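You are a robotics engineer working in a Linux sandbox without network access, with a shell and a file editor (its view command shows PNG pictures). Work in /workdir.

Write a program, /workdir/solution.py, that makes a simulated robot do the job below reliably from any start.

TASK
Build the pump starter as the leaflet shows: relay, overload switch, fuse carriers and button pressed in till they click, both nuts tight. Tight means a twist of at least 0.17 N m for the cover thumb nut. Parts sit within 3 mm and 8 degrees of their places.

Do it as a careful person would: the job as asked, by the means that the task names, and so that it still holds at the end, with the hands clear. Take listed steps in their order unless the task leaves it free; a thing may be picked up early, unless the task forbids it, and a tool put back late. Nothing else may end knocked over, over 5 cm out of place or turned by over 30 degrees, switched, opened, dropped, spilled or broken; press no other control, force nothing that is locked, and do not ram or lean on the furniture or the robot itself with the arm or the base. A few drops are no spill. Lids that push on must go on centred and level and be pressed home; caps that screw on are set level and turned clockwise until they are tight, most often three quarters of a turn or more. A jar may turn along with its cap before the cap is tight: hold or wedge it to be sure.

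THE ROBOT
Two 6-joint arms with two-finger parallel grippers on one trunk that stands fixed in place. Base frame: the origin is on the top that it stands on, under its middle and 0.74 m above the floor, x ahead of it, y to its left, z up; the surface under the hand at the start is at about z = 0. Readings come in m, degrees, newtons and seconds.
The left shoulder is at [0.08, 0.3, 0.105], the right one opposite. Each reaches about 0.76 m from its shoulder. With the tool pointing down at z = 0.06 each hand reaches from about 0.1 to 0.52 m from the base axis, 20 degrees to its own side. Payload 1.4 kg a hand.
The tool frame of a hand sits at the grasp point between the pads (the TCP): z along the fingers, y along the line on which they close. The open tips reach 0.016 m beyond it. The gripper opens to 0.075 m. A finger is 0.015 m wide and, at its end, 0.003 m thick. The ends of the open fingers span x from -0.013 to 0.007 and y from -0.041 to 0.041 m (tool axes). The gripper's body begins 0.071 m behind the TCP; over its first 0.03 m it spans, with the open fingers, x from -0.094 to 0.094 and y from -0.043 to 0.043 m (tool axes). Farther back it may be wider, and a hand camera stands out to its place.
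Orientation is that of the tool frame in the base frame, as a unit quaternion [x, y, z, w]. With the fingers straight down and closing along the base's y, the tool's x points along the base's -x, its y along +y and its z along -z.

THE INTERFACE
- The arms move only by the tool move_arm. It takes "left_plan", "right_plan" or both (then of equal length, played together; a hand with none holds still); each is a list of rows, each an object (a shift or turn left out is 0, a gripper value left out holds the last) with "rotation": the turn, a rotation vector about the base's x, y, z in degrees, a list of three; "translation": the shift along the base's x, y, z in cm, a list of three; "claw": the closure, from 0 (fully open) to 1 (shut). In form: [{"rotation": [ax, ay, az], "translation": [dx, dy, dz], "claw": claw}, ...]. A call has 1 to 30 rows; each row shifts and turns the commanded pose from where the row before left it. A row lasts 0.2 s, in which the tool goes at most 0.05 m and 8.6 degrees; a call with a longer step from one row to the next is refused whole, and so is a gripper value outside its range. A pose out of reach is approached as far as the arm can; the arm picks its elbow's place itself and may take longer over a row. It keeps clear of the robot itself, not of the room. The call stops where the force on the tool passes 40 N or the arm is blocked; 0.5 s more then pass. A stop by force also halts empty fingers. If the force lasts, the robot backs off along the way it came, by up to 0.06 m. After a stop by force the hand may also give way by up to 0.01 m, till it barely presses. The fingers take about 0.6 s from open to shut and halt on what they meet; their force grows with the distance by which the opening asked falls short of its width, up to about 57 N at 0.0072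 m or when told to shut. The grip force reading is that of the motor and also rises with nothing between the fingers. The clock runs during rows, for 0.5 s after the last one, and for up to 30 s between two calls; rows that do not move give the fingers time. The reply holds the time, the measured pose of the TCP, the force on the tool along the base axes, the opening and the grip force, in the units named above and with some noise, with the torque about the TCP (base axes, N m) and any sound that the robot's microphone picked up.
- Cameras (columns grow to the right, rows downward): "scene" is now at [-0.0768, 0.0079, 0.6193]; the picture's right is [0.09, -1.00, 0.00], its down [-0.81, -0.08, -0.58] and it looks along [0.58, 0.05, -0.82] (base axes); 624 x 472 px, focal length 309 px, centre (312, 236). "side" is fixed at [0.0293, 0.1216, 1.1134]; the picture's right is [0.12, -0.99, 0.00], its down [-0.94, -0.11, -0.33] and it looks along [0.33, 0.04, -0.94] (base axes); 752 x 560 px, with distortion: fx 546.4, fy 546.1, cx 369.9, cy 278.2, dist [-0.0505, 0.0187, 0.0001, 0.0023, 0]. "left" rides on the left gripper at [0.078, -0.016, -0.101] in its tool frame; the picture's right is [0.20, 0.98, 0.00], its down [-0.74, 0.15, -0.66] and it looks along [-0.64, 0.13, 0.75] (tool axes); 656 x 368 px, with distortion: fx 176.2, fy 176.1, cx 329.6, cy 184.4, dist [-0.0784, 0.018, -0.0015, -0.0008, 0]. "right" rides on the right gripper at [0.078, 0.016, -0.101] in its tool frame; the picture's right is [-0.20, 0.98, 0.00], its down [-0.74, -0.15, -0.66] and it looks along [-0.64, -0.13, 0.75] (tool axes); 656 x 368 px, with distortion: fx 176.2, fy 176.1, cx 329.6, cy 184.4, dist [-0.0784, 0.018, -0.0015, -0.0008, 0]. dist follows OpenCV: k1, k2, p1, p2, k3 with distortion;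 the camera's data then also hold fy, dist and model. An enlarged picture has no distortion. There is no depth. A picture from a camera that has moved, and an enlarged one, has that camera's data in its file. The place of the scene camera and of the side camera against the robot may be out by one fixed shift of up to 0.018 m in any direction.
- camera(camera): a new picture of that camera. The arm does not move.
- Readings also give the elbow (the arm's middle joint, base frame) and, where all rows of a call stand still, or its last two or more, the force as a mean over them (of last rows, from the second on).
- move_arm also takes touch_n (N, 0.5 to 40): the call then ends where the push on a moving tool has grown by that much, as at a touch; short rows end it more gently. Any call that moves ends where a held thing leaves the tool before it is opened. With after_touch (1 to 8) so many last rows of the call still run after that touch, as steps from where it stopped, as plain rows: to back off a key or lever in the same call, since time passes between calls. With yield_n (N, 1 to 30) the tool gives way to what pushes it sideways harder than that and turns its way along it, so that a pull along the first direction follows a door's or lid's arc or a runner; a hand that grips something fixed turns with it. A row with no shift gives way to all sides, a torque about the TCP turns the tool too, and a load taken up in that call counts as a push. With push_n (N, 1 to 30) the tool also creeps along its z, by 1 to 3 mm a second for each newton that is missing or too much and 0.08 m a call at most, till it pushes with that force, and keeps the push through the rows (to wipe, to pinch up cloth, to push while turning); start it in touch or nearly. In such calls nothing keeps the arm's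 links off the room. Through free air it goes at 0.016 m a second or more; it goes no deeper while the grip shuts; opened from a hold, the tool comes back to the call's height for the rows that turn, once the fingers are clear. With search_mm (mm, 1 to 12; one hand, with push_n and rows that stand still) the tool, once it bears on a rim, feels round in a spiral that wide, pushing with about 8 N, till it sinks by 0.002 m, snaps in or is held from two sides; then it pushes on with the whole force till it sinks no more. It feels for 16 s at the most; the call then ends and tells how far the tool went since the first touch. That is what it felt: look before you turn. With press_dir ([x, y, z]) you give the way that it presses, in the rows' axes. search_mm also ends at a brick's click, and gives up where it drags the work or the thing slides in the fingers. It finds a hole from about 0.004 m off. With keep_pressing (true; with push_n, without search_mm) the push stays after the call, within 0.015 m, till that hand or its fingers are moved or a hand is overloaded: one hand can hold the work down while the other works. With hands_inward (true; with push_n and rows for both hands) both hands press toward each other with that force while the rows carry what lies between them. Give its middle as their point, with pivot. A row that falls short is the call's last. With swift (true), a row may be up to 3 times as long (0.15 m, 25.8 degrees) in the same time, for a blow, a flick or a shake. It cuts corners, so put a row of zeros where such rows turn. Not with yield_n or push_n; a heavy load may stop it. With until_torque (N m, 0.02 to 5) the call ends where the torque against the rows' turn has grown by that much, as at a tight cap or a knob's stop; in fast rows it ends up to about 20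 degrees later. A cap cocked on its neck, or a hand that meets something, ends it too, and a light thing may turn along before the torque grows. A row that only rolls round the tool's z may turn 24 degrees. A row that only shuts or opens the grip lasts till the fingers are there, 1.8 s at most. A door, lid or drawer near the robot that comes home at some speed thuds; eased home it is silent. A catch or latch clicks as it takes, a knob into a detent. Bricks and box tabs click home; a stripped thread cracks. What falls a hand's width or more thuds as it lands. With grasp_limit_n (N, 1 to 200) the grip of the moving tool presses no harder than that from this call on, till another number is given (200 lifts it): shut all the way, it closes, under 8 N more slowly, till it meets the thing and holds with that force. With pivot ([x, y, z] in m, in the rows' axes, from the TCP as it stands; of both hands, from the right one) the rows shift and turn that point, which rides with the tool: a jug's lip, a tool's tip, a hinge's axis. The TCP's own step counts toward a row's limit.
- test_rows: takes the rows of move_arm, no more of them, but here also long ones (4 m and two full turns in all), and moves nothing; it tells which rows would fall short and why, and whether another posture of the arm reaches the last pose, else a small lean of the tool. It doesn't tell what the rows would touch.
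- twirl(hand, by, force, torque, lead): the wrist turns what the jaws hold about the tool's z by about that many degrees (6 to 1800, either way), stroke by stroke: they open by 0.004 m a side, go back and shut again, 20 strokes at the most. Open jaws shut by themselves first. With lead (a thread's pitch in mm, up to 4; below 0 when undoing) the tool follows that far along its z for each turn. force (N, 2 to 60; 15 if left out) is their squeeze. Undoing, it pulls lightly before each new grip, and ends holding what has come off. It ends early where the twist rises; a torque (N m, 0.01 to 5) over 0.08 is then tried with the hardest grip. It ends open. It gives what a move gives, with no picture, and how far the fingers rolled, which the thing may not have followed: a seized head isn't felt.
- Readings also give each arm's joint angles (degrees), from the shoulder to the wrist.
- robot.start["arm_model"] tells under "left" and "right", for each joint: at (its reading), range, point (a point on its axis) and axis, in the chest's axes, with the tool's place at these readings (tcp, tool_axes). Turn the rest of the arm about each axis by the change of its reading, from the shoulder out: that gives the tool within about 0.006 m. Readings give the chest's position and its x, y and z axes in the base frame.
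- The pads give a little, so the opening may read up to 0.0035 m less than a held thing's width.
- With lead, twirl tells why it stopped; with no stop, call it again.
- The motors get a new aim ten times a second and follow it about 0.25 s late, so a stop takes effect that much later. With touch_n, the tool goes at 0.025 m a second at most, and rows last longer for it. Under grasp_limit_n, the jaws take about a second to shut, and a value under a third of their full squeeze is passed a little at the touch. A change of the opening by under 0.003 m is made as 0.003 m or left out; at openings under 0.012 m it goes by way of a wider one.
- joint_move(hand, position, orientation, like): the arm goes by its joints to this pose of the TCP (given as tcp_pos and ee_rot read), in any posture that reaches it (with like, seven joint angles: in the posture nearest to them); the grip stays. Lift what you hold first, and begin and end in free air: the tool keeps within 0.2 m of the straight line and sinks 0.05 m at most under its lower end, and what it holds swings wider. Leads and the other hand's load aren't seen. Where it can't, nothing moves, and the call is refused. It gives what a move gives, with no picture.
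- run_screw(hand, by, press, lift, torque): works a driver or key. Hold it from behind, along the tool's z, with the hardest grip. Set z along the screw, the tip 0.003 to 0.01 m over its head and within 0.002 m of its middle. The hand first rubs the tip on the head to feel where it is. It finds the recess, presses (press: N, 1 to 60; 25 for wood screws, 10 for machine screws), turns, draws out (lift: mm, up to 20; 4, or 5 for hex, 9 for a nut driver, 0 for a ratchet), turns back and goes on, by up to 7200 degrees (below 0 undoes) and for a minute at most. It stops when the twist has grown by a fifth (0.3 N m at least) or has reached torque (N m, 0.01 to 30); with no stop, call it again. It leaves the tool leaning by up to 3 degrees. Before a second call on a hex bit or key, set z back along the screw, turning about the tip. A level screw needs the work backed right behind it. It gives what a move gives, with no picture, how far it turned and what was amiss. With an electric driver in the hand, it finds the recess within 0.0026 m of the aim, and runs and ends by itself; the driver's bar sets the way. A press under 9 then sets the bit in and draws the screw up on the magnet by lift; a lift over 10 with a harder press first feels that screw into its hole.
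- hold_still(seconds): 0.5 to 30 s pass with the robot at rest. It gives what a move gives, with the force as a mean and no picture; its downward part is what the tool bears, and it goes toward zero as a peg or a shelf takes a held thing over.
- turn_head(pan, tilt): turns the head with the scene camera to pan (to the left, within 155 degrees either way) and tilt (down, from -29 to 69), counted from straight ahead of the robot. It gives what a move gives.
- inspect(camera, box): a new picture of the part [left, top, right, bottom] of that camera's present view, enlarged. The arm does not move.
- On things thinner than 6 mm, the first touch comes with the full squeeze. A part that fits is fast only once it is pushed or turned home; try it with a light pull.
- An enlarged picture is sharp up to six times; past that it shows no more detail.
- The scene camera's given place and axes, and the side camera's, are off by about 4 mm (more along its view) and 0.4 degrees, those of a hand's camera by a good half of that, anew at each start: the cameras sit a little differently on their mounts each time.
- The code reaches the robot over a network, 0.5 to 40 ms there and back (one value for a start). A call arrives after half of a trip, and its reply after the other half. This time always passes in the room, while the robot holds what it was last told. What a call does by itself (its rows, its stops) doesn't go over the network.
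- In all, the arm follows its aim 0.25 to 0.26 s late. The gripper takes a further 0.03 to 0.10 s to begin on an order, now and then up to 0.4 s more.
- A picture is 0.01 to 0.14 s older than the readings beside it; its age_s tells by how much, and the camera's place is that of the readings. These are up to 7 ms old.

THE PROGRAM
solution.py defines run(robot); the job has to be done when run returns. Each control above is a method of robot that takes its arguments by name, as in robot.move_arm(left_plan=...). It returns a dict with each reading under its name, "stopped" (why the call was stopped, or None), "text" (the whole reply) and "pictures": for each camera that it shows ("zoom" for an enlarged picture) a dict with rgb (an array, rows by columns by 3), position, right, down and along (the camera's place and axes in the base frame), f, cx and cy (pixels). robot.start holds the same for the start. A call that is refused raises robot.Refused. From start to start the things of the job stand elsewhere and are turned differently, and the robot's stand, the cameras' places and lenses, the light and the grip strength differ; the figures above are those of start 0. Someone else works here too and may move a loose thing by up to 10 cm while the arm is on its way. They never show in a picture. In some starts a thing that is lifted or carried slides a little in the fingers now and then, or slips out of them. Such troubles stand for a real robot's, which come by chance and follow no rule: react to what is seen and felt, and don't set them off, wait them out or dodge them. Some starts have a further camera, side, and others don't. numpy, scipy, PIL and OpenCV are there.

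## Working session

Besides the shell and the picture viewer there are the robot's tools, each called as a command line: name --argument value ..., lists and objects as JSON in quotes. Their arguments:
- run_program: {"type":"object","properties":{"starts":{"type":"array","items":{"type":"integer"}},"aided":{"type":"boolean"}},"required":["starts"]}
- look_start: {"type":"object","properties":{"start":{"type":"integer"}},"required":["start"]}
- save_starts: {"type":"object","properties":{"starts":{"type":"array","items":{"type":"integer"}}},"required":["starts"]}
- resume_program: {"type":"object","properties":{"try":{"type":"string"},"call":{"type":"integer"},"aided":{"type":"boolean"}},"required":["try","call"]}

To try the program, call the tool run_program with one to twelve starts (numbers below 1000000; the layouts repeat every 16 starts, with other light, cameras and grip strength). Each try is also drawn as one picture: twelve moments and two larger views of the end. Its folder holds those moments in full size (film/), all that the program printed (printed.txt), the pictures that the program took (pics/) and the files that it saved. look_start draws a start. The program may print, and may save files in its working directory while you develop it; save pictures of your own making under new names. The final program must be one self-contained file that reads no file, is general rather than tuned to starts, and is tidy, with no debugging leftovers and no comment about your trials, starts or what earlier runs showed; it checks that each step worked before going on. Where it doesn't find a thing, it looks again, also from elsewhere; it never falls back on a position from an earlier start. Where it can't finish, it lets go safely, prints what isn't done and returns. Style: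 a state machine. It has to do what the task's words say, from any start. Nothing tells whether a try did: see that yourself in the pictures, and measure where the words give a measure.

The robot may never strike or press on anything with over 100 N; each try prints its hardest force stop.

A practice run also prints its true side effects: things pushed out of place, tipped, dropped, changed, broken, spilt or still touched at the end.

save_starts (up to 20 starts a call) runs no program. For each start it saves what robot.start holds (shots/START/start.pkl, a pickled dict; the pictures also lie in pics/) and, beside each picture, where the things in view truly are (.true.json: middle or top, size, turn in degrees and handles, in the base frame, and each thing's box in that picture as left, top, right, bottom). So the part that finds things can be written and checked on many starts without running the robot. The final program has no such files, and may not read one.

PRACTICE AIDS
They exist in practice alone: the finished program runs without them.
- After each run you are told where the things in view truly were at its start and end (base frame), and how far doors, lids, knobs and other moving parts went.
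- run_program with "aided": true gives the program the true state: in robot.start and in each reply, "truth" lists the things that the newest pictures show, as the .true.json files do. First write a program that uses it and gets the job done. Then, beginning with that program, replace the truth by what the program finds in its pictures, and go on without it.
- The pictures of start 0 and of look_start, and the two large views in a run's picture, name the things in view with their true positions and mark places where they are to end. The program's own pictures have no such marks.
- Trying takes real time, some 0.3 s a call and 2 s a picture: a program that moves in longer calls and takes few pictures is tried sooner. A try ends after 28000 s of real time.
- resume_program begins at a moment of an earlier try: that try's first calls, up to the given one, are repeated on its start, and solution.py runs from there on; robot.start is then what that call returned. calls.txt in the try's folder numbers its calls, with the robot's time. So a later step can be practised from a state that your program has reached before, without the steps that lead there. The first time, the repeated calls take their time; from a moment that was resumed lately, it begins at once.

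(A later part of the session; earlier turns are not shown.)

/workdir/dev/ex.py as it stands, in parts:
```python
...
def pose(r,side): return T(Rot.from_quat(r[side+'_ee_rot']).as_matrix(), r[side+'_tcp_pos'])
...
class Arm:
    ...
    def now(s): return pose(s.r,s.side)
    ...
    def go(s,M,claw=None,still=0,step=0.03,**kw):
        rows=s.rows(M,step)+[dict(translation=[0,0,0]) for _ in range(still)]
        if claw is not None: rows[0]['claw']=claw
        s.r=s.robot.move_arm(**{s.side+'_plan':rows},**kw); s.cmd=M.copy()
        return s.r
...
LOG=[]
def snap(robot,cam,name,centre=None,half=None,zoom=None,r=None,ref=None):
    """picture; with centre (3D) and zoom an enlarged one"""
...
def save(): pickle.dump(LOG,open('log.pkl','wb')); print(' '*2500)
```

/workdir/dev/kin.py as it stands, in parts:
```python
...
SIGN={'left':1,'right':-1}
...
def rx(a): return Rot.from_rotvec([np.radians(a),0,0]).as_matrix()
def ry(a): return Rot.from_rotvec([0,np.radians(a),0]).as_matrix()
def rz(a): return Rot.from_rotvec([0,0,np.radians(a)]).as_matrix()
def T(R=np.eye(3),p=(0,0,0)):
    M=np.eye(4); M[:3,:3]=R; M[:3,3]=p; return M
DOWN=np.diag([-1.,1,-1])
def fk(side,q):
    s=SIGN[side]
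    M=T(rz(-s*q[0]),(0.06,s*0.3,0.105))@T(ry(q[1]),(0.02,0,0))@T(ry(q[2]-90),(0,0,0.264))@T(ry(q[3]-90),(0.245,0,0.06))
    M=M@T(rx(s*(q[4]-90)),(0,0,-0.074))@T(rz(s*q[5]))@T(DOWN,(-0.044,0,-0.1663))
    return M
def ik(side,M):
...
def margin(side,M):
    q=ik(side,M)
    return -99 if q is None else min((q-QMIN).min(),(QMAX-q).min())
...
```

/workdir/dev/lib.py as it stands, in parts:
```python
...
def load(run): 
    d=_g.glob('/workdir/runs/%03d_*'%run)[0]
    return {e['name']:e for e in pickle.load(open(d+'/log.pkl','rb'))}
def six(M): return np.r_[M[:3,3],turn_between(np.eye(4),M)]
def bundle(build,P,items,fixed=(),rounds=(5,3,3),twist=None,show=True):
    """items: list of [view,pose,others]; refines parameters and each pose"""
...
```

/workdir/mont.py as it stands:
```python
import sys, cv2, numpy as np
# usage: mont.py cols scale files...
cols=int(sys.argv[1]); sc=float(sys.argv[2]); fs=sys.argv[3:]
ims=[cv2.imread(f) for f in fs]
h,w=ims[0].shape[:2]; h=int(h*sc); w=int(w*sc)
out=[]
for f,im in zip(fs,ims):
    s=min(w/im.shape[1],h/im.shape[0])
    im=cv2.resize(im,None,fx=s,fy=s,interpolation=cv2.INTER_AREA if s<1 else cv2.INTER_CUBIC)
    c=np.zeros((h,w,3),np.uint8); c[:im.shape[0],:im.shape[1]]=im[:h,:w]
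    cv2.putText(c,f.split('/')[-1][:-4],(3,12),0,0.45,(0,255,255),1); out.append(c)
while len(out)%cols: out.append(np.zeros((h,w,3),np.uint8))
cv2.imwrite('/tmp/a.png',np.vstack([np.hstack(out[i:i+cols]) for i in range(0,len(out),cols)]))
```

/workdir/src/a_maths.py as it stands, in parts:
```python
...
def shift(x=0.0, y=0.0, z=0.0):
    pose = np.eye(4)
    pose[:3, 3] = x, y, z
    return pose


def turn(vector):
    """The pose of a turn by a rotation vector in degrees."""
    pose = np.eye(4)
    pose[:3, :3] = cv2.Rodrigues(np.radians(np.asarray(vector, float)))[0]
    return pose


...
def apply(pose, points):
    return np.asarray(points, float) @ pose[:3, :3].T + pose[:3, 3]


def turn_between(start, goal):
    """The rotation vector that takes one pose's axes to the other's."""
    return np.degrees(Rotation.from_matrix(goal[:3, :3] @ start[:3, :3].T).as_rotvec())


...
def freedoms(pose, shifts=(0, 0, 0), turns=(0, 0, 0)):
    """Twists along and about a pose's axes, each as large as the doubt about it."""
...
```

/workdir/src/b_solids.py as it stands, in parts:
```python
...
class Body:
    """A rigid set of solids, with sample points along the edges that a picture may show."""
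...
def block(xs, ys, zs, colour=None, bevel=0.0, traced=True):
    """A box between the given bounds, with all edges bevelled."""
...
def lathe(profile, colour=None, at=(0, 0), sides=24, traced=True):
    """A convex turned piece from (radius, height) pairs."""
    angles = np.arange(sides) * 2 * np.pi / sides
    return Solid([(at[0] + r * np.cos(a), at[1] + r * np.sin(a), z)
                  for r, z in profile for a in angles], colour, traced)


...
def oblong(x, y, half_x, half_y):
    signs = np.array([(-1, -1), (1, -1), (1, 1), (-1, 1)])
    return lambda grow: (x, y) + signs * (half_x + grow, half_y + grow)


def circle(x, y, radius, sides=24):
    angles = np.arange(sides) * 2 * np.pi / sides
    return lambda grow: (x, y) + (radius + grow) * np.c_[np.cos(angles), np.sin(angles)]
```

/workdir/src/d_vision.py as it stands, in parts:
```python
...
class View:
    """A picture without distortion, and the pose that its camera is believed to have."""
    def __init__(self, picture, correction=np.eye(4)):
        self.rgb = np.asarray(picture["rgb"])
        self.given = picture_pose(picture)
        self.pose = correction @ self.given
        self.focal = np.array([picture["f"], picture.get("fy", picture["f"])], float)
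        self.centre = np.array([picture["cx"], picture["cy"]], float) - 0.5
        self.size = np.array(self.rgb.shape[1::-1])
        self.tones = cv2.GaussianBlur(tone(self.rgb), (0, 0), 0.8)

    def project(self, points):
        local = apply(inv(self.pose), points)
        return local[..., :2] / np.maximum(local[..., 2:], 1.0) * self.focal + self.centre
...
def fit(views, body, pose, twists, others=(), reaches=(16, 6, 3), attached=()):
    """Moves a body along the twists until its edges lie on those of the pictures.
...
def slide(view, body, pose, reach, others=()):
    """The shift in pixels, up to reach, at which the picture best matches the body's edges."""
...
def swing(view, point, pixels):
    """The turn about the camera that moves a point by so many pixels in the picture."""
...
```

View /tmp/a.png

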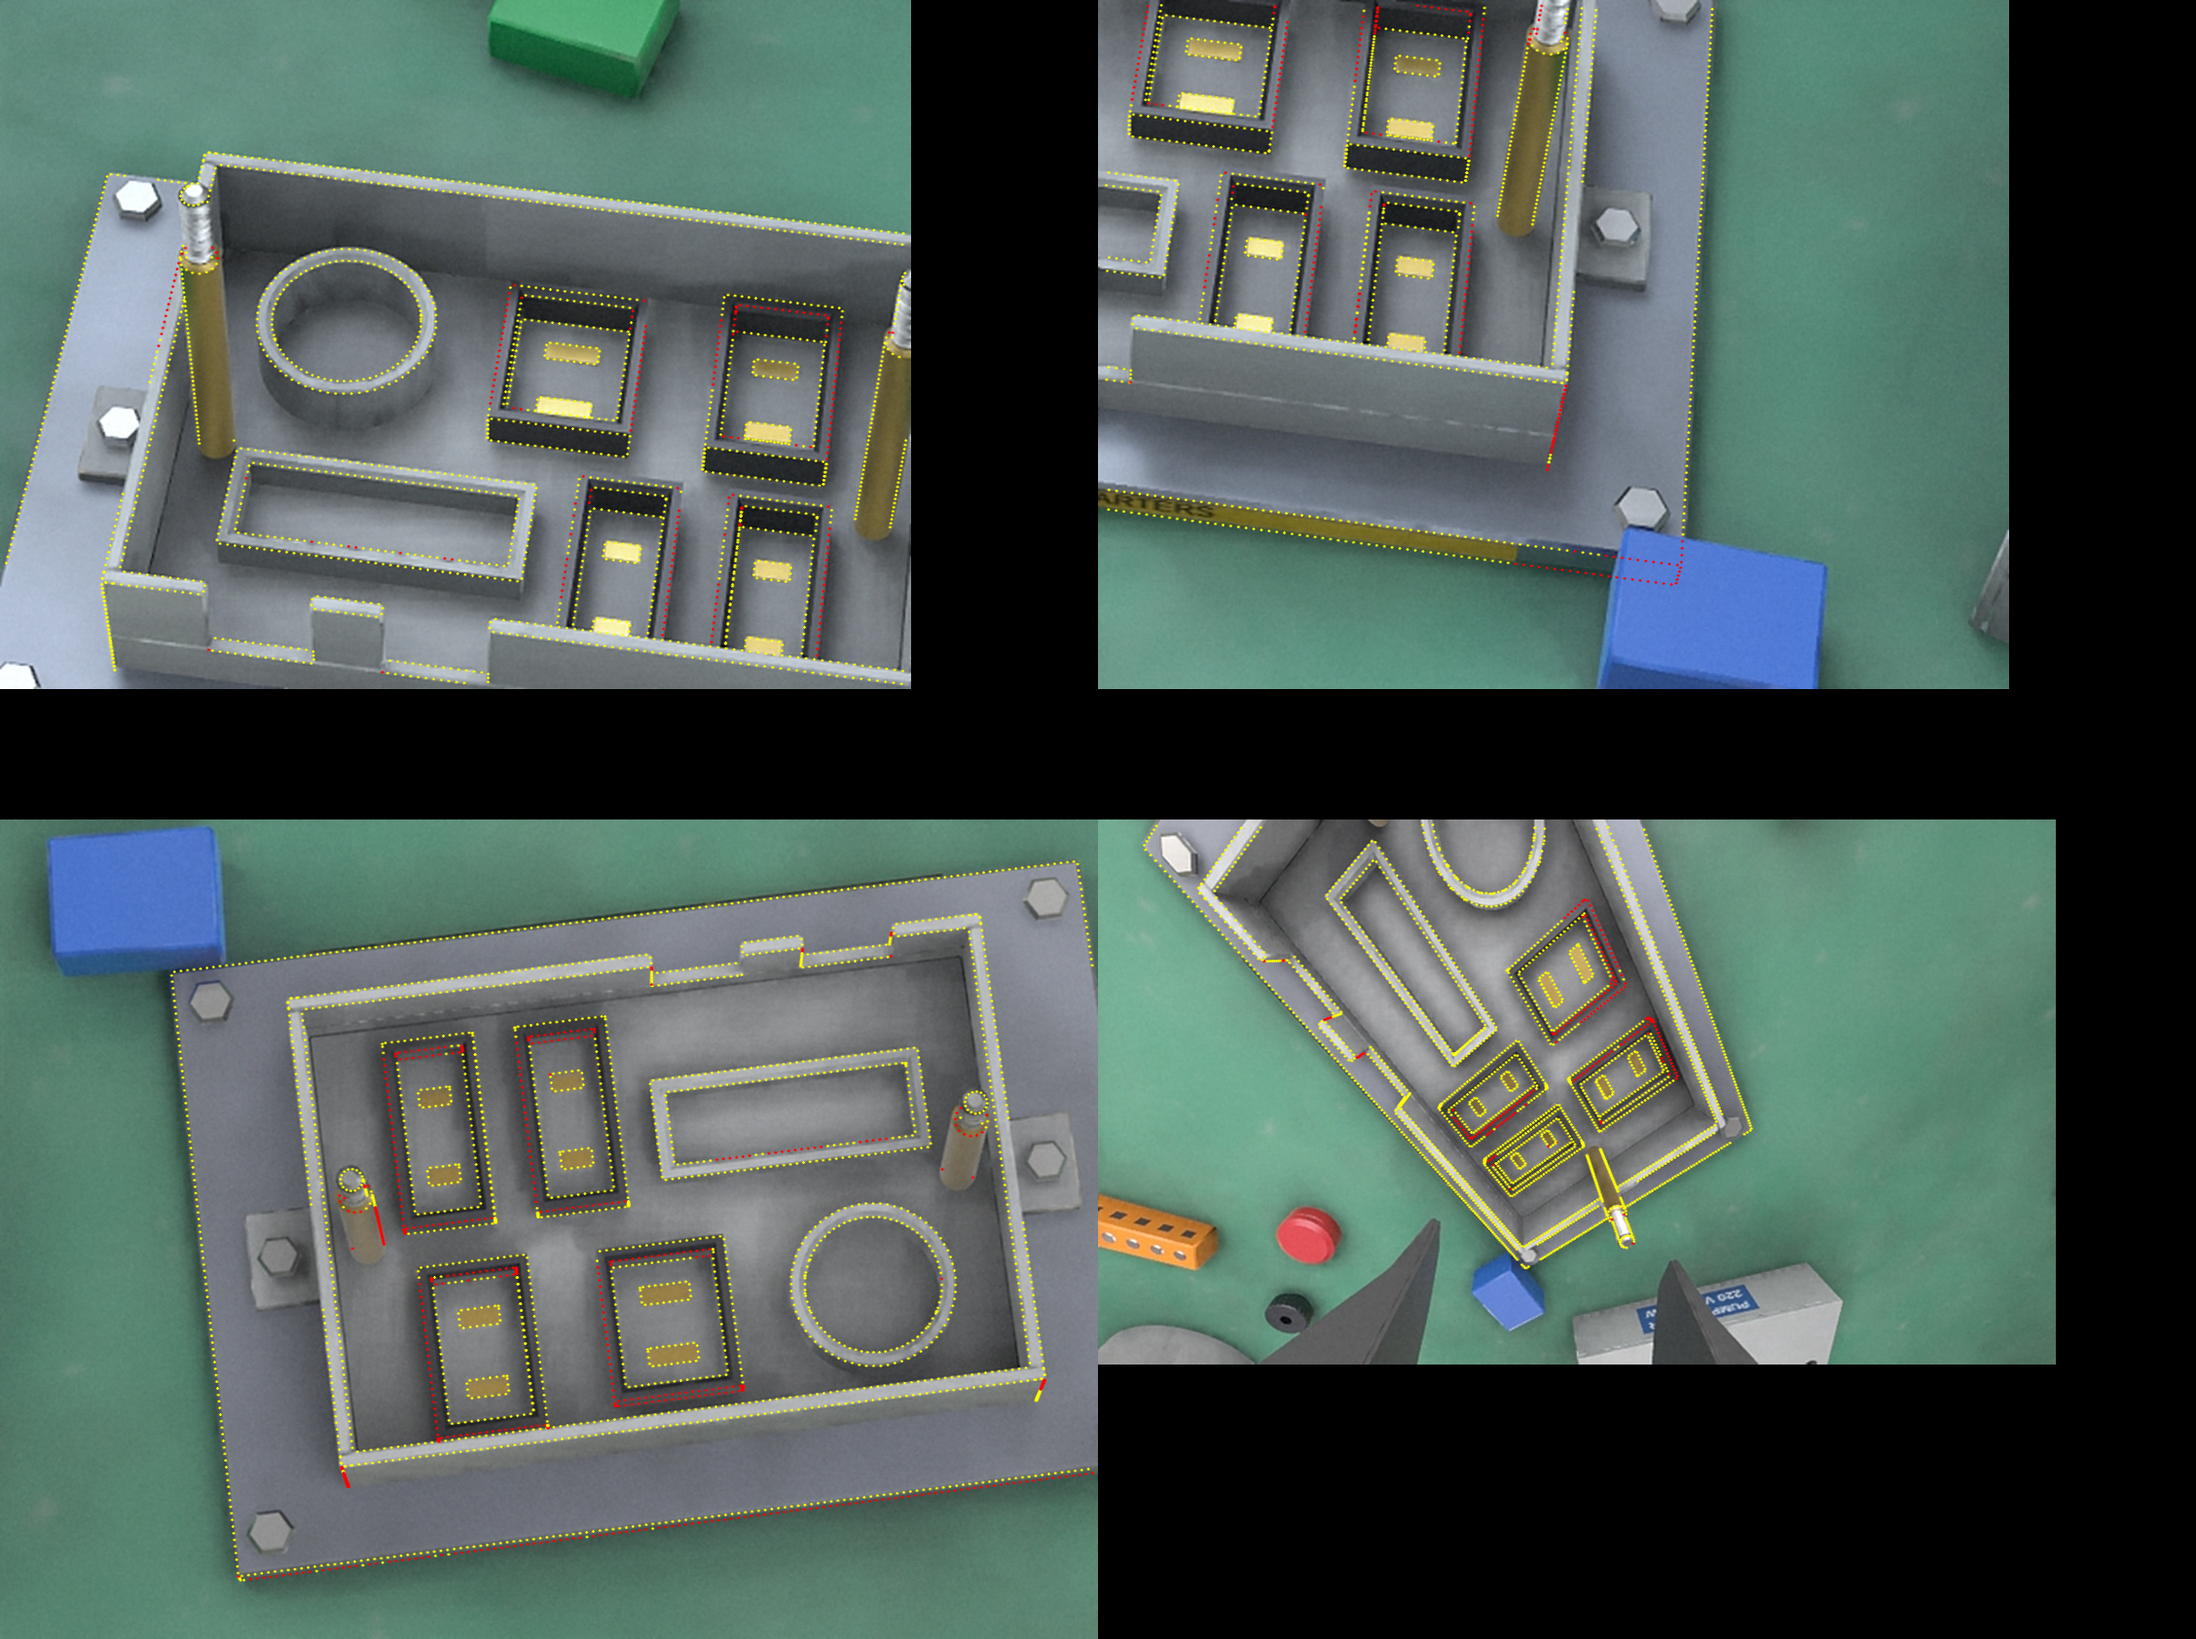

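```bash
cd /workdir/dev; cat > basefit2.py <<'EOF'
from basefit import *
P,items=pickle.load(open('basefit.pkl','rb'))
fx=dict(rd=7,od=8,fd=9,f1=18,f2=48,ox=44,rx=2,ry=26,oy=27,fy=-23,sx=67,pz=8,wb=0.4,sc=1.0,sh=1.0,tc=1.0,th=1.0,cc=1.0,ch=1.0,cx=-44,cy=25,tx=-31,ty=-17)
P.update(fx); P.update(wt=3,rz=21,oz=21,Fz=21)
P=bundle(build,P,items,fixed=list(fx),rounds=(3,3,3))
pickle.dump((P,items),open('basefit2.pkl','wb'))
EOF
python3 basefit2.py
cd ..; cat > solution.py <<'EOF'
import sys; sys.path.insert(0,'/workdir/dev')
from ex import *
def run(robot):
    L=Arm(robot,'left'); R=Arm(robot,'right')
    sc=robot.start['pictures']['scene']
    B=np.array([0.328,0.049,0.02]); rng=np.random.default_rng(1)
    L.go(T(DOWN,(0.25,0.42,0.15)));R.go(T(DOWN,(0.25,-0.42,0.15)))
    snap(robot,'scene','sc_base',B,zoom=5,ref=sc)
    pickle.dump(robot.start['truth'],open('truth.pkl','wb'))
    for i,t in enumerate(robot.start['truth']):
        if t['name']!='leaflet' and i!=3:
            snap(robot,'scene',f'p{i}_sc',t['centre'],zoom=5 if 'starter' in t['name'] else 10,ref=sc)
    for A,s in ((L,1),(R,-1)):
        k=0
        while k<22:
            x,y,z=rng.uniform([0.16,-0.05,0.125],[0.42,0.42,0.2]); y*=s
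            look=np.degrees(np.arctan2(B[1]-y,B[0]-x+0.03))+rng.uniform(-40,40)
            M=T(Rot.from_rotvec(np.radians(np.r_[rng.normal(0,18,2),0])).as_matrix()@rz(look)@DOWN,(x,y,z))
            if margin(A.side,M)<3 or M[2,2]>-0.7: continue
            c=M[:3,:3].T@(B-M[:3,3])-[0.078,-0.016*s,-0.101]; c/=np.linalg.norm(c)
            if c@[-.64,.13*s,.75]<0.72 or c@[-.74,.15*s,-.66]>0.12: continue
            q0=ik(A.side,A.cmd); q1=ik(A.side,M)
            Ms=[fk(A.side,q0+(q1-q0)*t) for t in np.linspace(0,1,26)[1:]]
            if min(m[2,3] for m in Ms)<0.122 or max(m[0,3] for m in Ms)>0.45: continue
            n=int(np.abs(q1-q0).max()/6)+2
            if n>29: continue
            rows=[]
            for t in np.linspace(0,1,n+1)[1:]:
                m=fk(A.side,q0+(q1-q0)*t); rows+=A.rows(m,0.048,8.5); A.cmd=m
            for j in range(0,len(rows),30): A.r=robot.move_arm(**{A.side+'_plan':rows[j:j+30]})
            if A.r['stopped']: print(A.r['stopped'])
            p=snap(robot,A.side,f'{A.side}{k}',r=A.r); LOG[-1]['q0']=q0; LOG[-1]['cmd']=M
            k+=1
        M=T(rz(-60*s)@DOWN,(0.25,0.16*s,0.13)); q0=ik(A.side,A.cmd); q1=ik(A.side,M)
        for t in np.linspace(0,1,5)[1:]: A.go(fk(A.side,q0+(q1-q0)*t))
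        for j,c in enumerate((0,0.35,0.7,1)):
            A.go(M,claw=c,still=4); p=snap(robot,A.side,f'{A.side}_f{j}',r=A.r)
            snap(robot,A.side,f'{A.side}_fz{j}',A.now()[:3,3]+[0,0,0.01],zoom=2.5,ref=p,r=A.r)
            if j in(0,3): snap(robot,'scene',f'{A.side}_fs{j}',M[:3,3]+[0,0,0.04],zoom=3.5,ref=sc,r=A.r)
        A.go(T(DOWN,(0.25,0.42*s,0.15)),claw=0)
    save()
EOF
```

```text
score 0.81 W=77.99 D=53.02 H=41.15 PW=104.44 PD=69.66 wt=3.19 st=97.08 ss=75.46 sr=3.58 tr=2.41 fz=13.18 rw=11.56 rl=14.36 rz=21.78 oz=22.07 Fz=22.10 ow=9.48 ol=16.47 fw=7.48 fl=18.44 tw=27.29 tl=8.32 tz=21.12 cr=15.32 cz=27.05 n1=-58.17 n2=-37.77 n3=-24.09 n4=-3.89 nz=20.92 st_=2.80 tt=3.14 ct=3.12 g1=5.55 g2=4.56 g3=3.58 gh=2.02
```

run_program --starts '[14,30]' --aided true

```text
start 14: the program ran to its end; ended at 179 s after 140 calls; force stops 0; side effects: none; picture: runs/006_start14/film.png
truly, at the start (base frame, m): run capacitor middle [0.466, 0.261, 0.031], turned 163.0 degrees; terminal block middle [0.108, 0.074, 0.011], turned -57.0 degrees; cable grommet middle [0.314, 0.184, 0.011], turned 38.0 degrees; cable grommet middle [0.367, 0.431, 0.011], turned 54.0 degrees; starter cover middle [0.304, -0.196, 0.032], turned -20.0 degrees; start relay middle [0.234, -0.07, 0.011], turned 87.0 degrees; overload switch middle [0.538, 0.267, 0.009], turned -33.0 degrees; fuse carrier middle [0.183, 0.276, 0.007], turned 59.0 degrees; fuse carrier middle [0.451, 0.048, 0.007], turned 167.0 degrees; cover thumb nut middle [0.268, -0.333, 0.009], turned -10.0 degrees; cover thumb nut middle [0.116, -0.003, 0.009], turned -17.0 degrees; stop button middle [0.169, 0.023, 0.008], turned 113.0 degrees; leaflet middle [0.629, -0.01, 0.133], turned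 -91.0 degrees
truly, at the end (base frame, m): run capacitor middle [0.466, 0.261, 0.031], turned 163.0 degrees; terminal block middle [0.108, 0.074, 0.011], turned -57.0 degrees; cable grommet middle [0.314, 0.184, 0.011], turned 38.0 degrees; cable grommet middle [0.367, 0.431, 0.011], turned 54.0 degrees; starter cover middle [0.304, -0.196, 0.032], turned -20.0 degrees; start relay middle [0.234, -0.07, 0.011], turned 87.0 degrees; overload switch middle [0.538, 0.267, 0.009], turned -33.0 degrees; fuse carrier middle [0.183, 0.276, 0.007], turned 59.0 degrees; fuse carrier middle [0.451, 0.048, 0.007], turned 167.0 degrees; cover thumb nut middle [0.268, -0.333, 0.009], turned -10.0 degrees; cover thumb nut middle [0.116, -0.003, 0.009], turned -17.0 degrees; stop button middle [0.169, 0.023, 0.008], turned 113.0 degrees

start 30: the program ran to its end; ended at 185 s after 140 calls; force stops 0; side effects: none; picture: runs/006_start30/film.png
truly, at the start (base frame, m): run capacitor middle [0.466, 0.261, 0.031], turned 163.0 degrees; terminal block middle [0.108, 0.074, 0.011], turned -57.0 degrees; cable grommet middle [0.314, 0.184, 0.011], turned 38.0 degrees; cable grommet middle [0.367, 0.431, 0.011], turned 54.0 degrees; starter cover middle [0.304, -0.196, 0.032], turned -20.0 degrees; start relay middle [0.234, -0.07, 0.011], turned 87.0 degrees; overload switch middle [0.538, 0.267, 0.009], turned -33.0 degrees; fuse carrier middle [0.183, 0.276, 0.007], turned 59.0 degrees; fuse carrier middle [0.451, 0.048, 0.007], turned 167.0 degrees; cover thumb nut middle [0.268, -0.333, 0.009], turned -10.0 degrees; cover thumb nut middle [0.116, -0.003, 0.009], turned -17.0 degrees; stop button middle [0.169, 0.023, 0.008], turned 113.0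 degrees; leaflet middle [0.629, -0.01, 0.133], turned -91.0 degrees
truly, at the end (base frame, m): run capacitor middle [0.466, 0.261, 0.031], turned 163.0 degrees; terminal block middle [0.108, 0.074, 0.011], turned -57.0 degrees; cable grommet middle [0.314, 0.184, 0.011], turned 38.0 degrees; cable grommet middle [0.367, 0.431, 0.011], turned 54.0 degrees; starter cover middle [0.304, -0.196, 0.032], turned -20.0 degrees; start relay middle [0.234, -0.07, 0.011], turned 87.0 degrees; overload switch middle [0.538, 0.267, 0.009], turned -33.0 degrees; fuse carrier middle [0.183, 0.276, 0.007], turned 59.0 degrees; fuse carrier middle [0.451, 0.048, 0.007], turned 167.0 degrees; cover thumb nut middle [0.268, -0.333, 0.009], turned -10.0 degrees; cover thumb nut middle [0.116, -0.003, 0.009], turned -17.0 degrees; stop button middle [0.169, 0.023, 0.008], turned 113.0 degrees
```

```bash
cd /workdir; ls runs; D=$(ls -d runs/* | tail -1); cat $D/printed.txt | cut -c1-200 | head; python3 mont.py 3 0.85 $D/left_fz0.png $D/left_fz2.png $D/left_fz3.png $D/left_fs0.png $D/left_fs3.png $D/right_fs3.png
```

```text
002_start14
003_start14
004_start14
005_start14
006_start14
006_start30
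                                                                                                                                                                                                        
```

View /tmp/a.png

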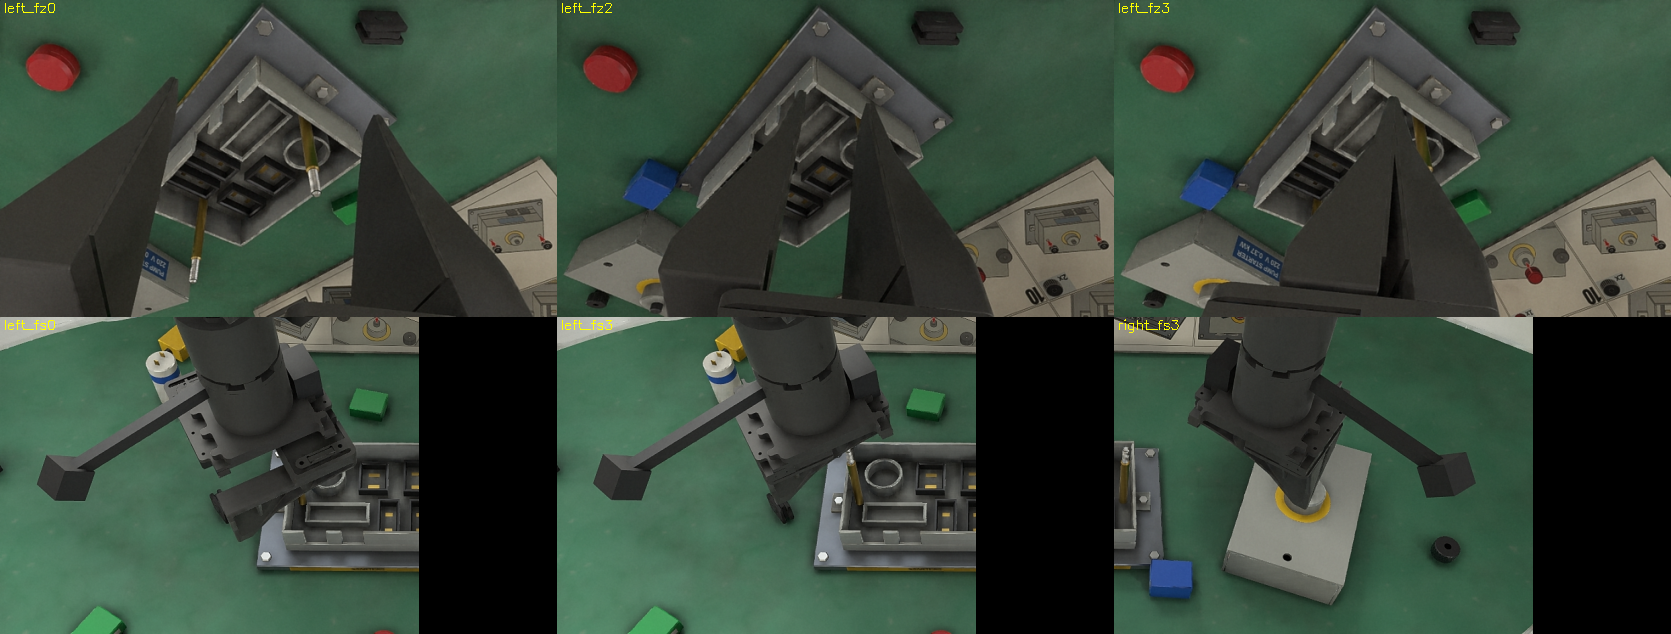

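```bash
cd /workdir/src; python3 - <<'EOF'
s=open('d_vision.py').read()
s=s.replace('''        self.size = np.array(self.rgb.shape[1::-1])
''','''        self.size = np.array(self.rgb.shape[1::-1])
        if picture.get("dist") is not None:
            lens = np.r_[np.c_[np.diag(self.focal), self.centre], [Z]]
            self.rgb = cv2.undistort(self.rgb, lens, np.asarray(picture["dist"], float))
''')
open('d_vision.py','w').write(s)
EOF
cat > c_models.py <<'EOF'
GREY, FLOOR_GREY, DARK, BLACK = (175, 178, 180), (125, 126, 128), (62, 62, 68), (42, 42, 46)
STEEL, GOLD, BRASS, WHITE = (135, 140, 160), (235, 195, 90), (215, 175, 75), (220, 220, 222)
BLUE, YELLOW, GREEN = (45, 90, 200), (215, 175, 40), (60, 180, 90)
ORANGE, RED = (235, 125, 45), (205, 50, 55)

# The housing's frame: origin on the mat under its middle, x to the right, y to the back.
FLOOR, WALL_TOP, NOTCH_FLOOR, STUD_TOP = 13.0, 41.0, 21.0, 97.0
STUDS, NOTCHES, FRONT_WALL = (-67.0, 67.0), (-48.0, -14.0), -51.5


def housing_body():
    solids = [block((-104.5, 104.5), (-69.7, 69.7), (0, 8), STEEL),
              block((-77, 77), (-52, 52), (8, FLOOR), FLOOR_GREY, traced=False),
              block((-78, 78), (49.9, 53), (6, WALL_TOP), GREY, 0.4),
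              block((-78, 78), (-53, -49.9), (6, NOTCH_FLOOR), GREY, 0.4)]
    for span in ((-78, -58.2), (-37.8, -24.2), (-3.8, 78)):
        solids.append(block(span, (-53, -49.9), (NOTCH_FLOOR - 2, WALL_TOP), GREY, 0.4))
    for side, stud in zip((-1, 1), STUDS):
        solids += [block((side * 74.9, side * 78), (-53, 53), (6, WALL_TOP), GREY, 0.4),
                   lathe([(3.55, 12), (3.55, 75.5)], BRASS, (stud, 0), 16),
                   lathe([(2.4, 75), (2.4, STUD_TOP - 2), (1, STUD_TOP)], WHITE, (stud, 0), 16),
                   block((side * 78, side * 95), (-11, 11), (8, 14))]
        solids += [lathe([(6, 8), (6, 12)], None, (side * 96, y), 8) for y in (-61.5, 61.5)]

    def wall(thickness, top):
        return [(0, FLOOR), (0, top - 1), (1, top), (thickness, top), (thickness, FLOOR)]

    for x, y, half_x, half_y, pitch in ((2, 26, 11.5, 14.45, 7), (44, 27, 9.5, 16.45, 8),
                                        (18, -23, 7.5, 18.45, 9), (48, -23, 7.5, 18.45, 9)):
        solids += rim(oblong(x, y, half_x, half_y), wall(2.8, 22), DARK)
        half = half_x / 2 - 0.2
        solids += [block((x - half, x + half), (v - 2, v + 2), (12, FLOOR + 0.2), GOLD)
                   for v in (y - pitch, y + pitch)]
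    solids += rim(oblong(-31, -17, 27.35, 8.35), wall(3.1, 21), GREY)
    solids += rim(circle(-44, 25, 15.35), wall(3.1, 27), GREY)
    return Body(solids, 2.0)


HOUSING = housing_body()


EOF
cd ../dev; cat > kinfit0.py <<'EOF'
from lib import *
import kin
out={}
for st in (14,30):
    d=f'/workdir/runs/006_start{st}'; L={e['name']:e for e in pickle.load(open(d+'/log.pkl','rb'))}
    B0=shift(328.4,48.8,2.6)@rz(-90.4)
    v=View(L['sc_base']['pic']); dd,s=slide(v,HOUSING,B0,70); p=swing(v,B0[:3,3],dd)@B0
    f=fit([v],HOUSING,p,freedoms(p,(20,20,20),(2,2,2)),reaches=(16,10,6,3)); print(st,six(f.pose),f.score); B=f.pose
    rec=[]
    for n,e in L.items():
        if e['cam']=='scene' or 'z' in n: continue
        v=View(e['pic']); best=None
        for roll in (0,-4,4,-8,8):
            C=shift(*v.pose[:3,3]); c=B[:3,3]-v.pose[:3,3]; p=C@turn(c/norm(c)*roll)@inv(C)@B
            dd,s=slide(v,HOUSING,p,28); 
            if best is None or s>best[0]: best=(s,swing(v,p[:3,3],dd)@p)
        f=fit([v],HOUSING,best[1],freedoms(v.pose,(5,5,5),(3,3,3))+freedoms(best[1],(8,8,8),(2,2,2)),reaches=(8,5,3,2))
        rec.append(dict(name=n,side=e['cam'],r=e['r'],given=v.given,rel=inv(f.pose)@v.pose,score=f.score,count=f.count,q0=e.get('q0'),cmd=e.get('cmd')))
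    print(np.array([r['score'] for r in rec]))
    out[st]=(B,rec)
pickle.dump(out,open('kindata.pkl','wb'))
EOF
python3 kinfit0.py
cat > kinfit1.py <<'EOF'
from lib import *
import kin
from scipy.optimize import least_squares
out=pickle.load(open('kindata.pkl','rb'))
def mm(M): M=M.copy(); M[:3,3]*=1000; return M
for st,(B,rec) in out.items():
  for side in('left','right'):
    print(st,side)
    for r in [r for r in rec if r['side']==side and r['score']>.7][:12 if st==14 else 0]:
        q=np.delete(r['r'][side+'_joint angles'],2); Tl=mm(kin.fk(side,q))
        true=B@r['rel']@inv(r['given'])@Tl; M=true.copy(); M[:3,3]/=1000
        print(q.round(0),'dq',(kin.ik(side,M)-q).round(1),'dp',(true-Tl)[:3,3].round(1),'dr',turn_between(Tl,true).round(1), 'tool', six(inv(Tl)@true).round(1))
EOF
python3 kinfit1.py | sed 's/  */ /g'
```

```text
14 [326.79  48.67   4.28   0.2   -0.1  -90.42] 0.8329636777871412
[0.79 0.66 0.73 0.26 0.73 0.68 0.21 0.7  0.8  0.68 0.27 0.65 0.75 0.72 0.82 0.63 0.57 0.8  0.8  0.73 0.7  0.7  0.73 0.65 0.58 0.56 0.65 0.79 0.64 0.34 0.45 0.56 0.81
 0.45 0.21 0.48 0.79 0.67 0.78 0.4  0.64 0.54 0.79 0.78 0.73 0.78 0.73 0.76 0.5  0.34 0.4  0.47]
30 [334.79  53.37   0.26   0.88   0.36 -89.79] 0.8096116653966517
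[0.74 0.58 0.71 0.27 0.69 0.66 0.21 0.67 0.77 0.66 0.3  0.62 0.72 0.69 0.77 0.61 0.56 0.79 0.78 0.7  0.65 0.68 0.72 0.64 0.55 0.53 0.54 0.67 0.33 0.6  0.46 0.47 0.41
 0.43 0.15 0.46 0.69 0.3  0.69 0.43 0.58 0.5  0.72 0.65 0.65 0.69 0.7  0.65 0.45 0.36 0.37 0.44]
14 left
[ 24. -10. 113. 57. 76. -24.] dq [-0.3 -2. -0.2 -1.2 1.9 -2. ] dp [ 8.5 5. 10.4] dr [ 0.7 -4.5 -0.8] tool [-5.7 9.1 -9.5 -3.2 -2.2 2.5]
[ -1. -6. 109. 53. 61. -72.] dq [-0.9 -2. -0.2 -0.8 1.3 -2.5] dp [ 4.9 9.5 12.9] dr [ 2.2 -4.1 -0.6] tool [ 0.3 10.3 -13.2 -3.4 0.7 3.2]
[ 32. -5. 107. 79. 68. 19.] dq [-0.2 -1.8 0.2 -2. 2.3 -2. ] dp [8.7 4.1 0.6] dr [-0.3 -4.9 -1.6] tool [-7.3 5.1 -3.7 -1.1 -4. 3.1]
[ 31. -3. 101. 60. 58. 22.] dq [ 0.3 -1.7 -0.4 -0.9 2.3 -2.3] dp [4.7 3. 6.3] dr [ 0.4 -5. -1.2] tool [-5. -0.3 -6.8 -1.2 -3. 4.1]
[ 11. -37. 124. 81. 80. -73.] dq [-3. -1.5 -1.5 -0.1 0.8 -4.4] dp [ 7.5 9.8 11.9] dr [ 1.2 -4.1 -1. ] tool [ 6.5 10.2 -12.2 -3.8 0.6 2. ]
[ 63. -34. 127. 76. 117. -5.] dq [ 2.2 -1.6 -1.3 0.1 2.5 0.4] dp [ 3.2 -3.3 11.7] dr [-1.6 -3.4 -1.3] tool [-5.9 6.6 -8.9 -2.3 -3.3 0.2]
[ 76. 7. 90. 74. 120. 56.] dq [ 1.4 -1.1 -0.6 -0.6 2.4 -0.2] dp [ 0.1 -4.4 11.1] dr [-1.6 -2.8 -1.1] tool [-7. -2.5 -9.3 1. -3.3 0.1]
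[ 30. 3. 91. 84. 81. -56.] dq [ 0.8 -2.1 0. -1.5 2.6 -1.3] dp [6.4 1. 9.1] dr [ 0.4 -4.5 -1.9] tool [-0.8 5.8 -9.5 -4.2 0.2 2.6]
[39. 24. 74. 79. 88. 12.] dq [ 0.8 -2.1 0.9 -2.2 2.4 -1.5] dp [ 5.6 -0.5 7.3] dr [-0.3 -4.3 -2.1] tool [-5.5 1.9 -7.1 -1.6 -3.8 2.3]
[ 56. -63. 145. 58. 112. -35.] dq [ 0.1 -3.4 -1.4 -0.1 1.2 -1.5] dp [ 2.8 2.3 17.4] dr [-2.6 -3.9 -0.3] tool [ -4.1 13. -11.3 -3.6 -3. -0.3]
[ 14. -9. 110. 64. 73. -39.] dq [-0.1 -1.5 -0.1 -1.5 1.6 -1.7] dp [8.3 4.5 7.5] dr [ 1.1 -4. -1. ] tool [-3.9 9. -7.1 -3.2 -1.3 2.5]
[ 40. 1. 102. 76. 90. -20.] dq [ 0.5 -2. 0.3 -1.8 2.1 -1.4] dp [ 7.9 -0.1 6.3] dr [-0.7 -4.1 -1.9] tool [-4.1 6.8 -6.2 -3.2 -2.6 1.9]
14 right
[ 29. 4. 86. 77. 72. -16.] dq [ 0.2 4.4 -5. 3.3 1.4 5.7] dp [5.5 4.6 0.3] dr [-2.3 3.7 -5.4] tool [-6.9 -1.1 1.7 0.7 2.8 6.3]
[ 53. -7. 108. 67. 114. 28.] dq [-1.7 3. -3.1 1.8 0.7 4. ] dp [10. 1.1 1.4] dr [ 0. 0. -5.5] tool [-9.3 -2.6 3. 2. 1.4 4.9]
[ 24. 11. 84. 81. 68. -102.] dq [ 1.5 2.8 -4.1 1.8 2.2 7.7] dp [2.2 2.7 1.1] dr [-2.9 2.3 -5.9] tool [-1.1 -3.5 -0.2 -1.3 1.9 6.5]
[ 73. 3. 92. 75. 111. 76.] dq [-3. 1.5 -1.7 1.4 -0. 2.7] dp [16. -2.5 -0.5] dr [-0.2 0.5 -5.5] tool [-14.7 -1.5 6.5 2.3 0.1 5. ]
[ 46. 4. 98. 61. 86. -58.] dq [-0.4 3.7 -4.2 2.6 1.7 5.9] dp [ 6.3 -0.2 -1.4] dr [-1.7 1.8 -6.5] tool [ 2.2 -5.7 2.2 -0.7 2.6 6.4]
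[ 58. -25. 110. 71. 100. 28.] dq [-3. 2.9 -1.7 0.8 -0.3 3.3] dp [10.6 1.3 -1.5] dr [-0.3 2.1 -5.8] tool [-8.3 -4.1 5.5 2. 1.6 5.7]
[46. 14. 88. 74. 78. -4.] dq [-1. 4.7 -6.3 4.8 0.9 4.9] dp [8.4 2. 3.2] dr [-3.5 2.5 -5.9] tool [-7.2 -4.5 -3.5 0.9 3. 6.6]
[ 49. 23. 71. 69. 93. -33.] dq [-0.6 4.1 -5.9 3.8 1.2 5.5] dp [ 6.3 0.8 -1.4] dr [-0.9 1.5 -6.2] tool [-1.2 -5.7 3. 0.1 2.5 6. ]
[ 32. -8. 99. 83. 78. -57.] dq [ 0.5 4.3 -3.9 1.7 1.6 5.9] dp [6.3 3.6 0.8] dr [-2.7 2.2 -5.4] tool [-3.8 -6.2 -0.1 -0.8 2.6 5.8]
[65. 18. 72. 81. 92. 20.] dq [-1.3 2.6 -2.7 2.1 1.5 4.2] dp [10.2 -0.3 -3.4] dr [-2. -0. -5.6] tool [-6.4 -7.5 4.3 2.4 1.3 5.4]
30 left
30 right
```

```bash
cd /workdir/dev; cat > kinfit1.py <<'EOF'
from lib import *
import kin
from scipy.optimize import least_squares
out=pickle.load(open('kindata.pkl','rb'))
def chain(side,q):
    s=kin.SIGN[side]
    F=[shift(60,s*300,105)@rz(-s*q[0])]
    F.append(F[-1]@shift(20,0,0)@ry(q[1])); F.append(F[-1]@shift(0,0,264)@ry(q[2]-90)); F.append(F[-1]@shift(245,0,60)@ry(q[3]-90))
    F.append(F[-1]@shift(0,0,-74)@rx(s*(q[4]-90))); F.append(F[-1]@rz(s*q[5])); F.append(F[-1]@shift(-44,0,-166.3)@ry(180))
    return F
def grav(side,q):
    F=chain(side,q); s=kin.SIGN[side]
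    ms=[(1,(0,0,132),1.2),(2,(120,0,54),0.85),(3,(0,0,-50),0.46),(4,(0,0,-5),0.35),(5,(0,0,-65),0.7)]
    ax=[-s*F[0][:3,2],F[1][:3,1],F[2][:3,1],F[3][:3,1],s*F[4][:3,0],s*F[5][:3,2]]
    return np.array([sum(np.cross(apply(F[k],c)-F[j][:3,3],[0,0,-9.81*m])@ax[j]/1000 for k,c,m in ms if k>=j) for j in range(6)])
def tw(x): return shift(*x[:3])@turn(x[3:])
if __name__=='__main__':
 for st,(B,rec) in out.items():
  for side in('left','right'):
    R=[r for r in rec if r['side']==side and r['score']>.56]
    for r in R:
        r['q']=np.delete(r['r'][side+'_joint angles'],2); r['g']=grav(side,r['q'])
        r['mount']=inv(chain(side,r['q'])[-1])@r['given']; r['dir']=np.zeros(6) if r['q0'] is None else np.sign(r['q']-r['q0'])
    for name,use in (('off',[0]),('cart',[5]),('off+grav',[0,1]),('off+grav+back',[0,1,2]),('off+gain',[0,3]),('off+grav+gain',[0,1,3]),('all+toolrot',[0,1,3,5])):
        def res(x,raw=False):
            p=x[12:].reshape(6,6)*np.isin(np.arange(6),use)[:,None]; o=[]
            for r in R:
                q=r['q']+p[0]+p[1]*r['g']+p[2]*r['dir']+p[3]*(r['q']-[30,10,90,70,90,0])/57
                C=chain(side,q)[-1]@tw(p[5])@r['mount']@tw(x[:6])
                if name=='cart': C=shift(*C[:3,3])@turn(x[9:12])@inv(shift(*C[:3,3]))@C
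                rel=inv(B@tw(x[6:12]*(1 if name!='cart' else np.r_[1,1,1,0,0,0])))@C
                d=inv(rel)@r['rel']; c=apply(inv(r['rel']),[0,0,20])
                o.append(np.r_[apply(d,c)-c,turn_between(np.eye(4),d)])
            o=np.array(o)
            if raw: return o
            return np.r_[(o/[.5,.5,.8,.25,.25,.15]).ravel(),x[:3]/2,x[3:6]/.25,x[6:9]/10,x[9:12]/(.5 if name!='cart' else 5),x[12:]/3]
        s=least_squares(res,np.zeros(48),loss='soft_l1'); o=res(s.x,True)
        print(st,side,len(R),'%-14s'%name,'rms',np.sqrt((o**2).mean(0)), *(['\n   cam',s.x[:6],'base',s.x[6:12],'\n   ',*[s.x[12:].reshape(6,6)[u] for u in use]] if name in('off+grav+back','off+grav+gain') else []))
EOF
python3 kinfit1.py | sed 's/  */ /g'
```

```text
14 left 23 off rms [1.23 1.04 1.01 0.38 0.22 0.26]
14 left 23 cart rms [5.49 4.47 2.98 0.92 0.49 0.82]
14 left 23 off+grav rms [0.97 0.85 1.08 0.31 0.21 0.26]
14 left 23 off+grav+back rms [0.68 0.71 1.17 0.29 0.19 0.2 ] 
 cam [-1.19 1.86 -0.83 -0.03 0.05 0.11] base [ 5.48 2.63 -4.55 -0.49 0.36 0.05] 
 [ 0.77 -0.44 -1.48 -2.08 2.05 -0.99] [-0. 0.1 0.16 -0.47 0.91 0. ] [-0.17 -0.14 -0.03 -0.07 -0.14 -0.24]
14 left 23 off+gain rms [0.93 0.91 1.08 0.33 0.2 0.24]
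14 left 23 off+grav+gain rms [0.84 0.46 0.97 0.28 0.21 0.24] 
 cam [-1.18 1.08 0.09 -0.11 0.02 0.08] base [ 7.28 4.02 -2.63 -0.27 0.09 0.05] 
 [ 0.79 3.63 -4.83 -1.84 2.03 -1.03] [ 0. -0.59 0.77 -0.6 0.07 -0. ] [-0.12 3.96 -0.54 -0.44 -0.4 -0.13]
14 left 23 all+toolrot rms [0.84 0.46 0.95 0.28 0.21 0.24]
14 right 15 off rms [0.9 0.78 2.24 0.52 0.36 0.3 ]
14 right 15 cart rms [3.66 2.7 3.23 0.84 0.57 0.47]
14 right 15 off+grav rms [0.66 0.55 2.47 0.53 0.36 0.24]
14 right 15 off+grav+back rms [0.41 0.41 2.47 0.52 0.28 0.25] 
 cam [-1.33 1.87 4.17 0.64 -0.25 -0.08] base [ 6.89 -16.45 -5.17 -0.98 -0.13 -0.07] 
 [ 0.14 -0.2 -0.93 2.21 0.58 6.05] [-0. 0.05 0.23 0.03 1.27 0. ] [-0.16 -0.02 -0.01 -0.03 -0.09 -0.15]
14 right 15 off+gain rms [0.59 0.61 2.29 0.51 0.3 0.24]
14 right 15 off+grav+gain rms [0.58 0.6 2.25 0.5 0.3 0.24] 
 cam [-0.8 1.79 2.87 0.67 -0.33 -0.12] base [ 6.26 -17.71 -2.24 -1.12 -0.17 -0.09] 
 [ 0.37 -1.01 -0.47 3.05 0.5 6.12] [ 0. 0.24 -0.06 -0.31 0.02 -0. ] [-0.51 -1.26 0.21 -0.61 -0.7 -0.11]
14 right 15 all+toolrot rms [0.59 0.59 2.27 0.49 0.3 0.24]
30 left 20 off rms [1.2 1.31 1.78 0.41 0.27 0.25]
30 left 20 cart rms [5.47 4.87 3.31 1.12 0.55 0.81]
30 left 20 off+grav rms [0.85 1.04 1.79 0.31 0.26 0.28]
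30 left 20 off+grav+back rms [0.71 0.79 1.81 0.33 0.24 0.24] 
 cam [ 0.43 2.4 3.17 -0.03 -0.04 -0.05] base [ 7.02 -3.47 -1.38 -0.67 -0.26 0.11] 
 [ 0.18 -0.79 -2.04 -2.35 2.01 -0.57] [-0. 0.12 0.36 -0.67 1.19 0. ] [-0.13 -0.11 0.01 -0.02 -0.05 -0.17]
30 left 20 off+gain rms [0.89 1.09 1.57 0.33 0.25 0.24]
30 left 20 off+grav+gain rms [0.7 0.39 1.56 0.28 0.26 0.22] 
 cam [ 0.69 1.28 3.98 -0.17 -0.05 -0.06] base [ 7.53 -2.64 -3.69 -0.42 -0.47 0.1 ] 
 [ 0.16 4.66 -4.34 -3.25 2.02 -0.62] [-0. -0.84 0.99 0.27 0.05 -0. ] [-0.02 5.95 -0.59 0.68 -0.43 -0.09]
30 left 20 all+toolrot rms [0.7 0.38 1.56 0.28 0.26 0.22]
30 right 11 off rms [0.85 1.14 2.47 0.67 0.54 0.35]
30 right 11 cart rms [2.71 2.18 4.19 0.77 0.64 0.34]
30 right 11 off+grav rms [0.71 1.13 2.02 0.66 0.56 0.34]
30 right 11 off+grav+back rms [0.75 0.28 1.94 0.55 0.5 0.27] 
 cam [-0.37 -1.16 -1.54 -0.12 -0.23 -0.13] base [ 11.43 -28.68 0.96 -0.71 -0.72 -0.08] 
 [ 0.63 -1.6 4.91 0.87 0.78 5.83] [ 0. 0.09 -0.58 0.6 -0.88 0. ] [-0.14 -0.23 -0.13 -0.12 -0.26 -0.12]
30 right 11 off+gain rms [0.49 1.05 1.94 0.62 0.55 0.29]
30 right 11 off+grav+gain rms [0.49 1.01 1.97 0.63 0.55 0.27] 
 cam [-1.56 -1.13 -1.37 0.01 -0.16 -0.04] base [ 12.7 -26.9 5.5 -1.13 -1.21 -0.08] 
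 [ 0.71 1.33 -0.02 3.55 0.84 5.56] [-0. -0.24 -0.12 -0.89 0.17 -0. ] [-0.88 0.92 -1.03 -2.69 -0.79 -0.4 ]
30 right 11 all+toolrot rms [0.47 1.04 1.94 0.63 0.55 0.26]
```

```bash
cd /workdir; cat > solution.py <<'EOF'
import sys; sys.path.insert(0,'/workdir/dev')
from ex import *
def run(robot):
    L=Arm(robot,'left'); R=Arm(robot,'right')
    sc=robot.start['pictures']['scene']
    B=np.array([0.328,0.049,0.02])
    R.go(T(DOWN,(0.25,-0.42,0.15)))
    L.go(T(DOWN,(0.33,0.05,0.125))); L.go(T(DOWN,(0.33,0.05,0.085)))
    p=snap(robot,'left','ref',r=L.r); k=0
    for d in [(0,1,0)]*3+[(0,-1,0)]*7+[(0,1,0)]*6+[(1,0,0)]*4+[(-1,0,0)]*6+[(0,0,-1)]*5+[(0,0,1)]*5:
        M=L.cmd.copy(); M[:3,3]+=np.array(d)*0.001
        L.go(M); snap(robot,'left',f's{k}',B,zoom=1.6,ref=p,r=L.r); LOG[-1]['cmd']=M; k+=1
    L.go(T(DOWN,(0.33,0.05,0.125))); L.go(T(DOWN,(0.3,0.2,0.14)))
    c=np.array(sc['position']); P=np.array([0.36,0.0,0.25]); k=0
    n=(P-[0.0,-0.04,0]-c); n/=np.linalg.norm(n); z=np.array([0.6,-0.8,0]); z-=n*(z@n); z/=np.linalg.norm(z)
    for name,y in (('side',n),('front',np.cross(z,n)),('back',-np.cross(z,n)),('side2',-n)):
        M=T(np.c_[np.cross(y,z),y,z],P); print(name,ik('left',M))
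        if margin('left',M)<1: continue
        q0=ik('left',L.cmd); q1=ik('left',M)
        for t in np.linspace(0,1,7)[1:]: L.go(fk('left',q0+(q1-q0)*t))
        for claw in (0,1):
            L.go(M,claw=claw,still=4)
            snap(robot,'scene',f'{name}{claw}',P-0.06*z-0.02*M[:3,0],zoom=2.6,ref=sc,r=L.r)
            snap(robot,'scene',f'{name}{claw}z',P-0.025*z-0.02*M[:3,0],zoom=5,ref=sc,r=L.r)
    save()
EOF
```

```text
(no output)
```

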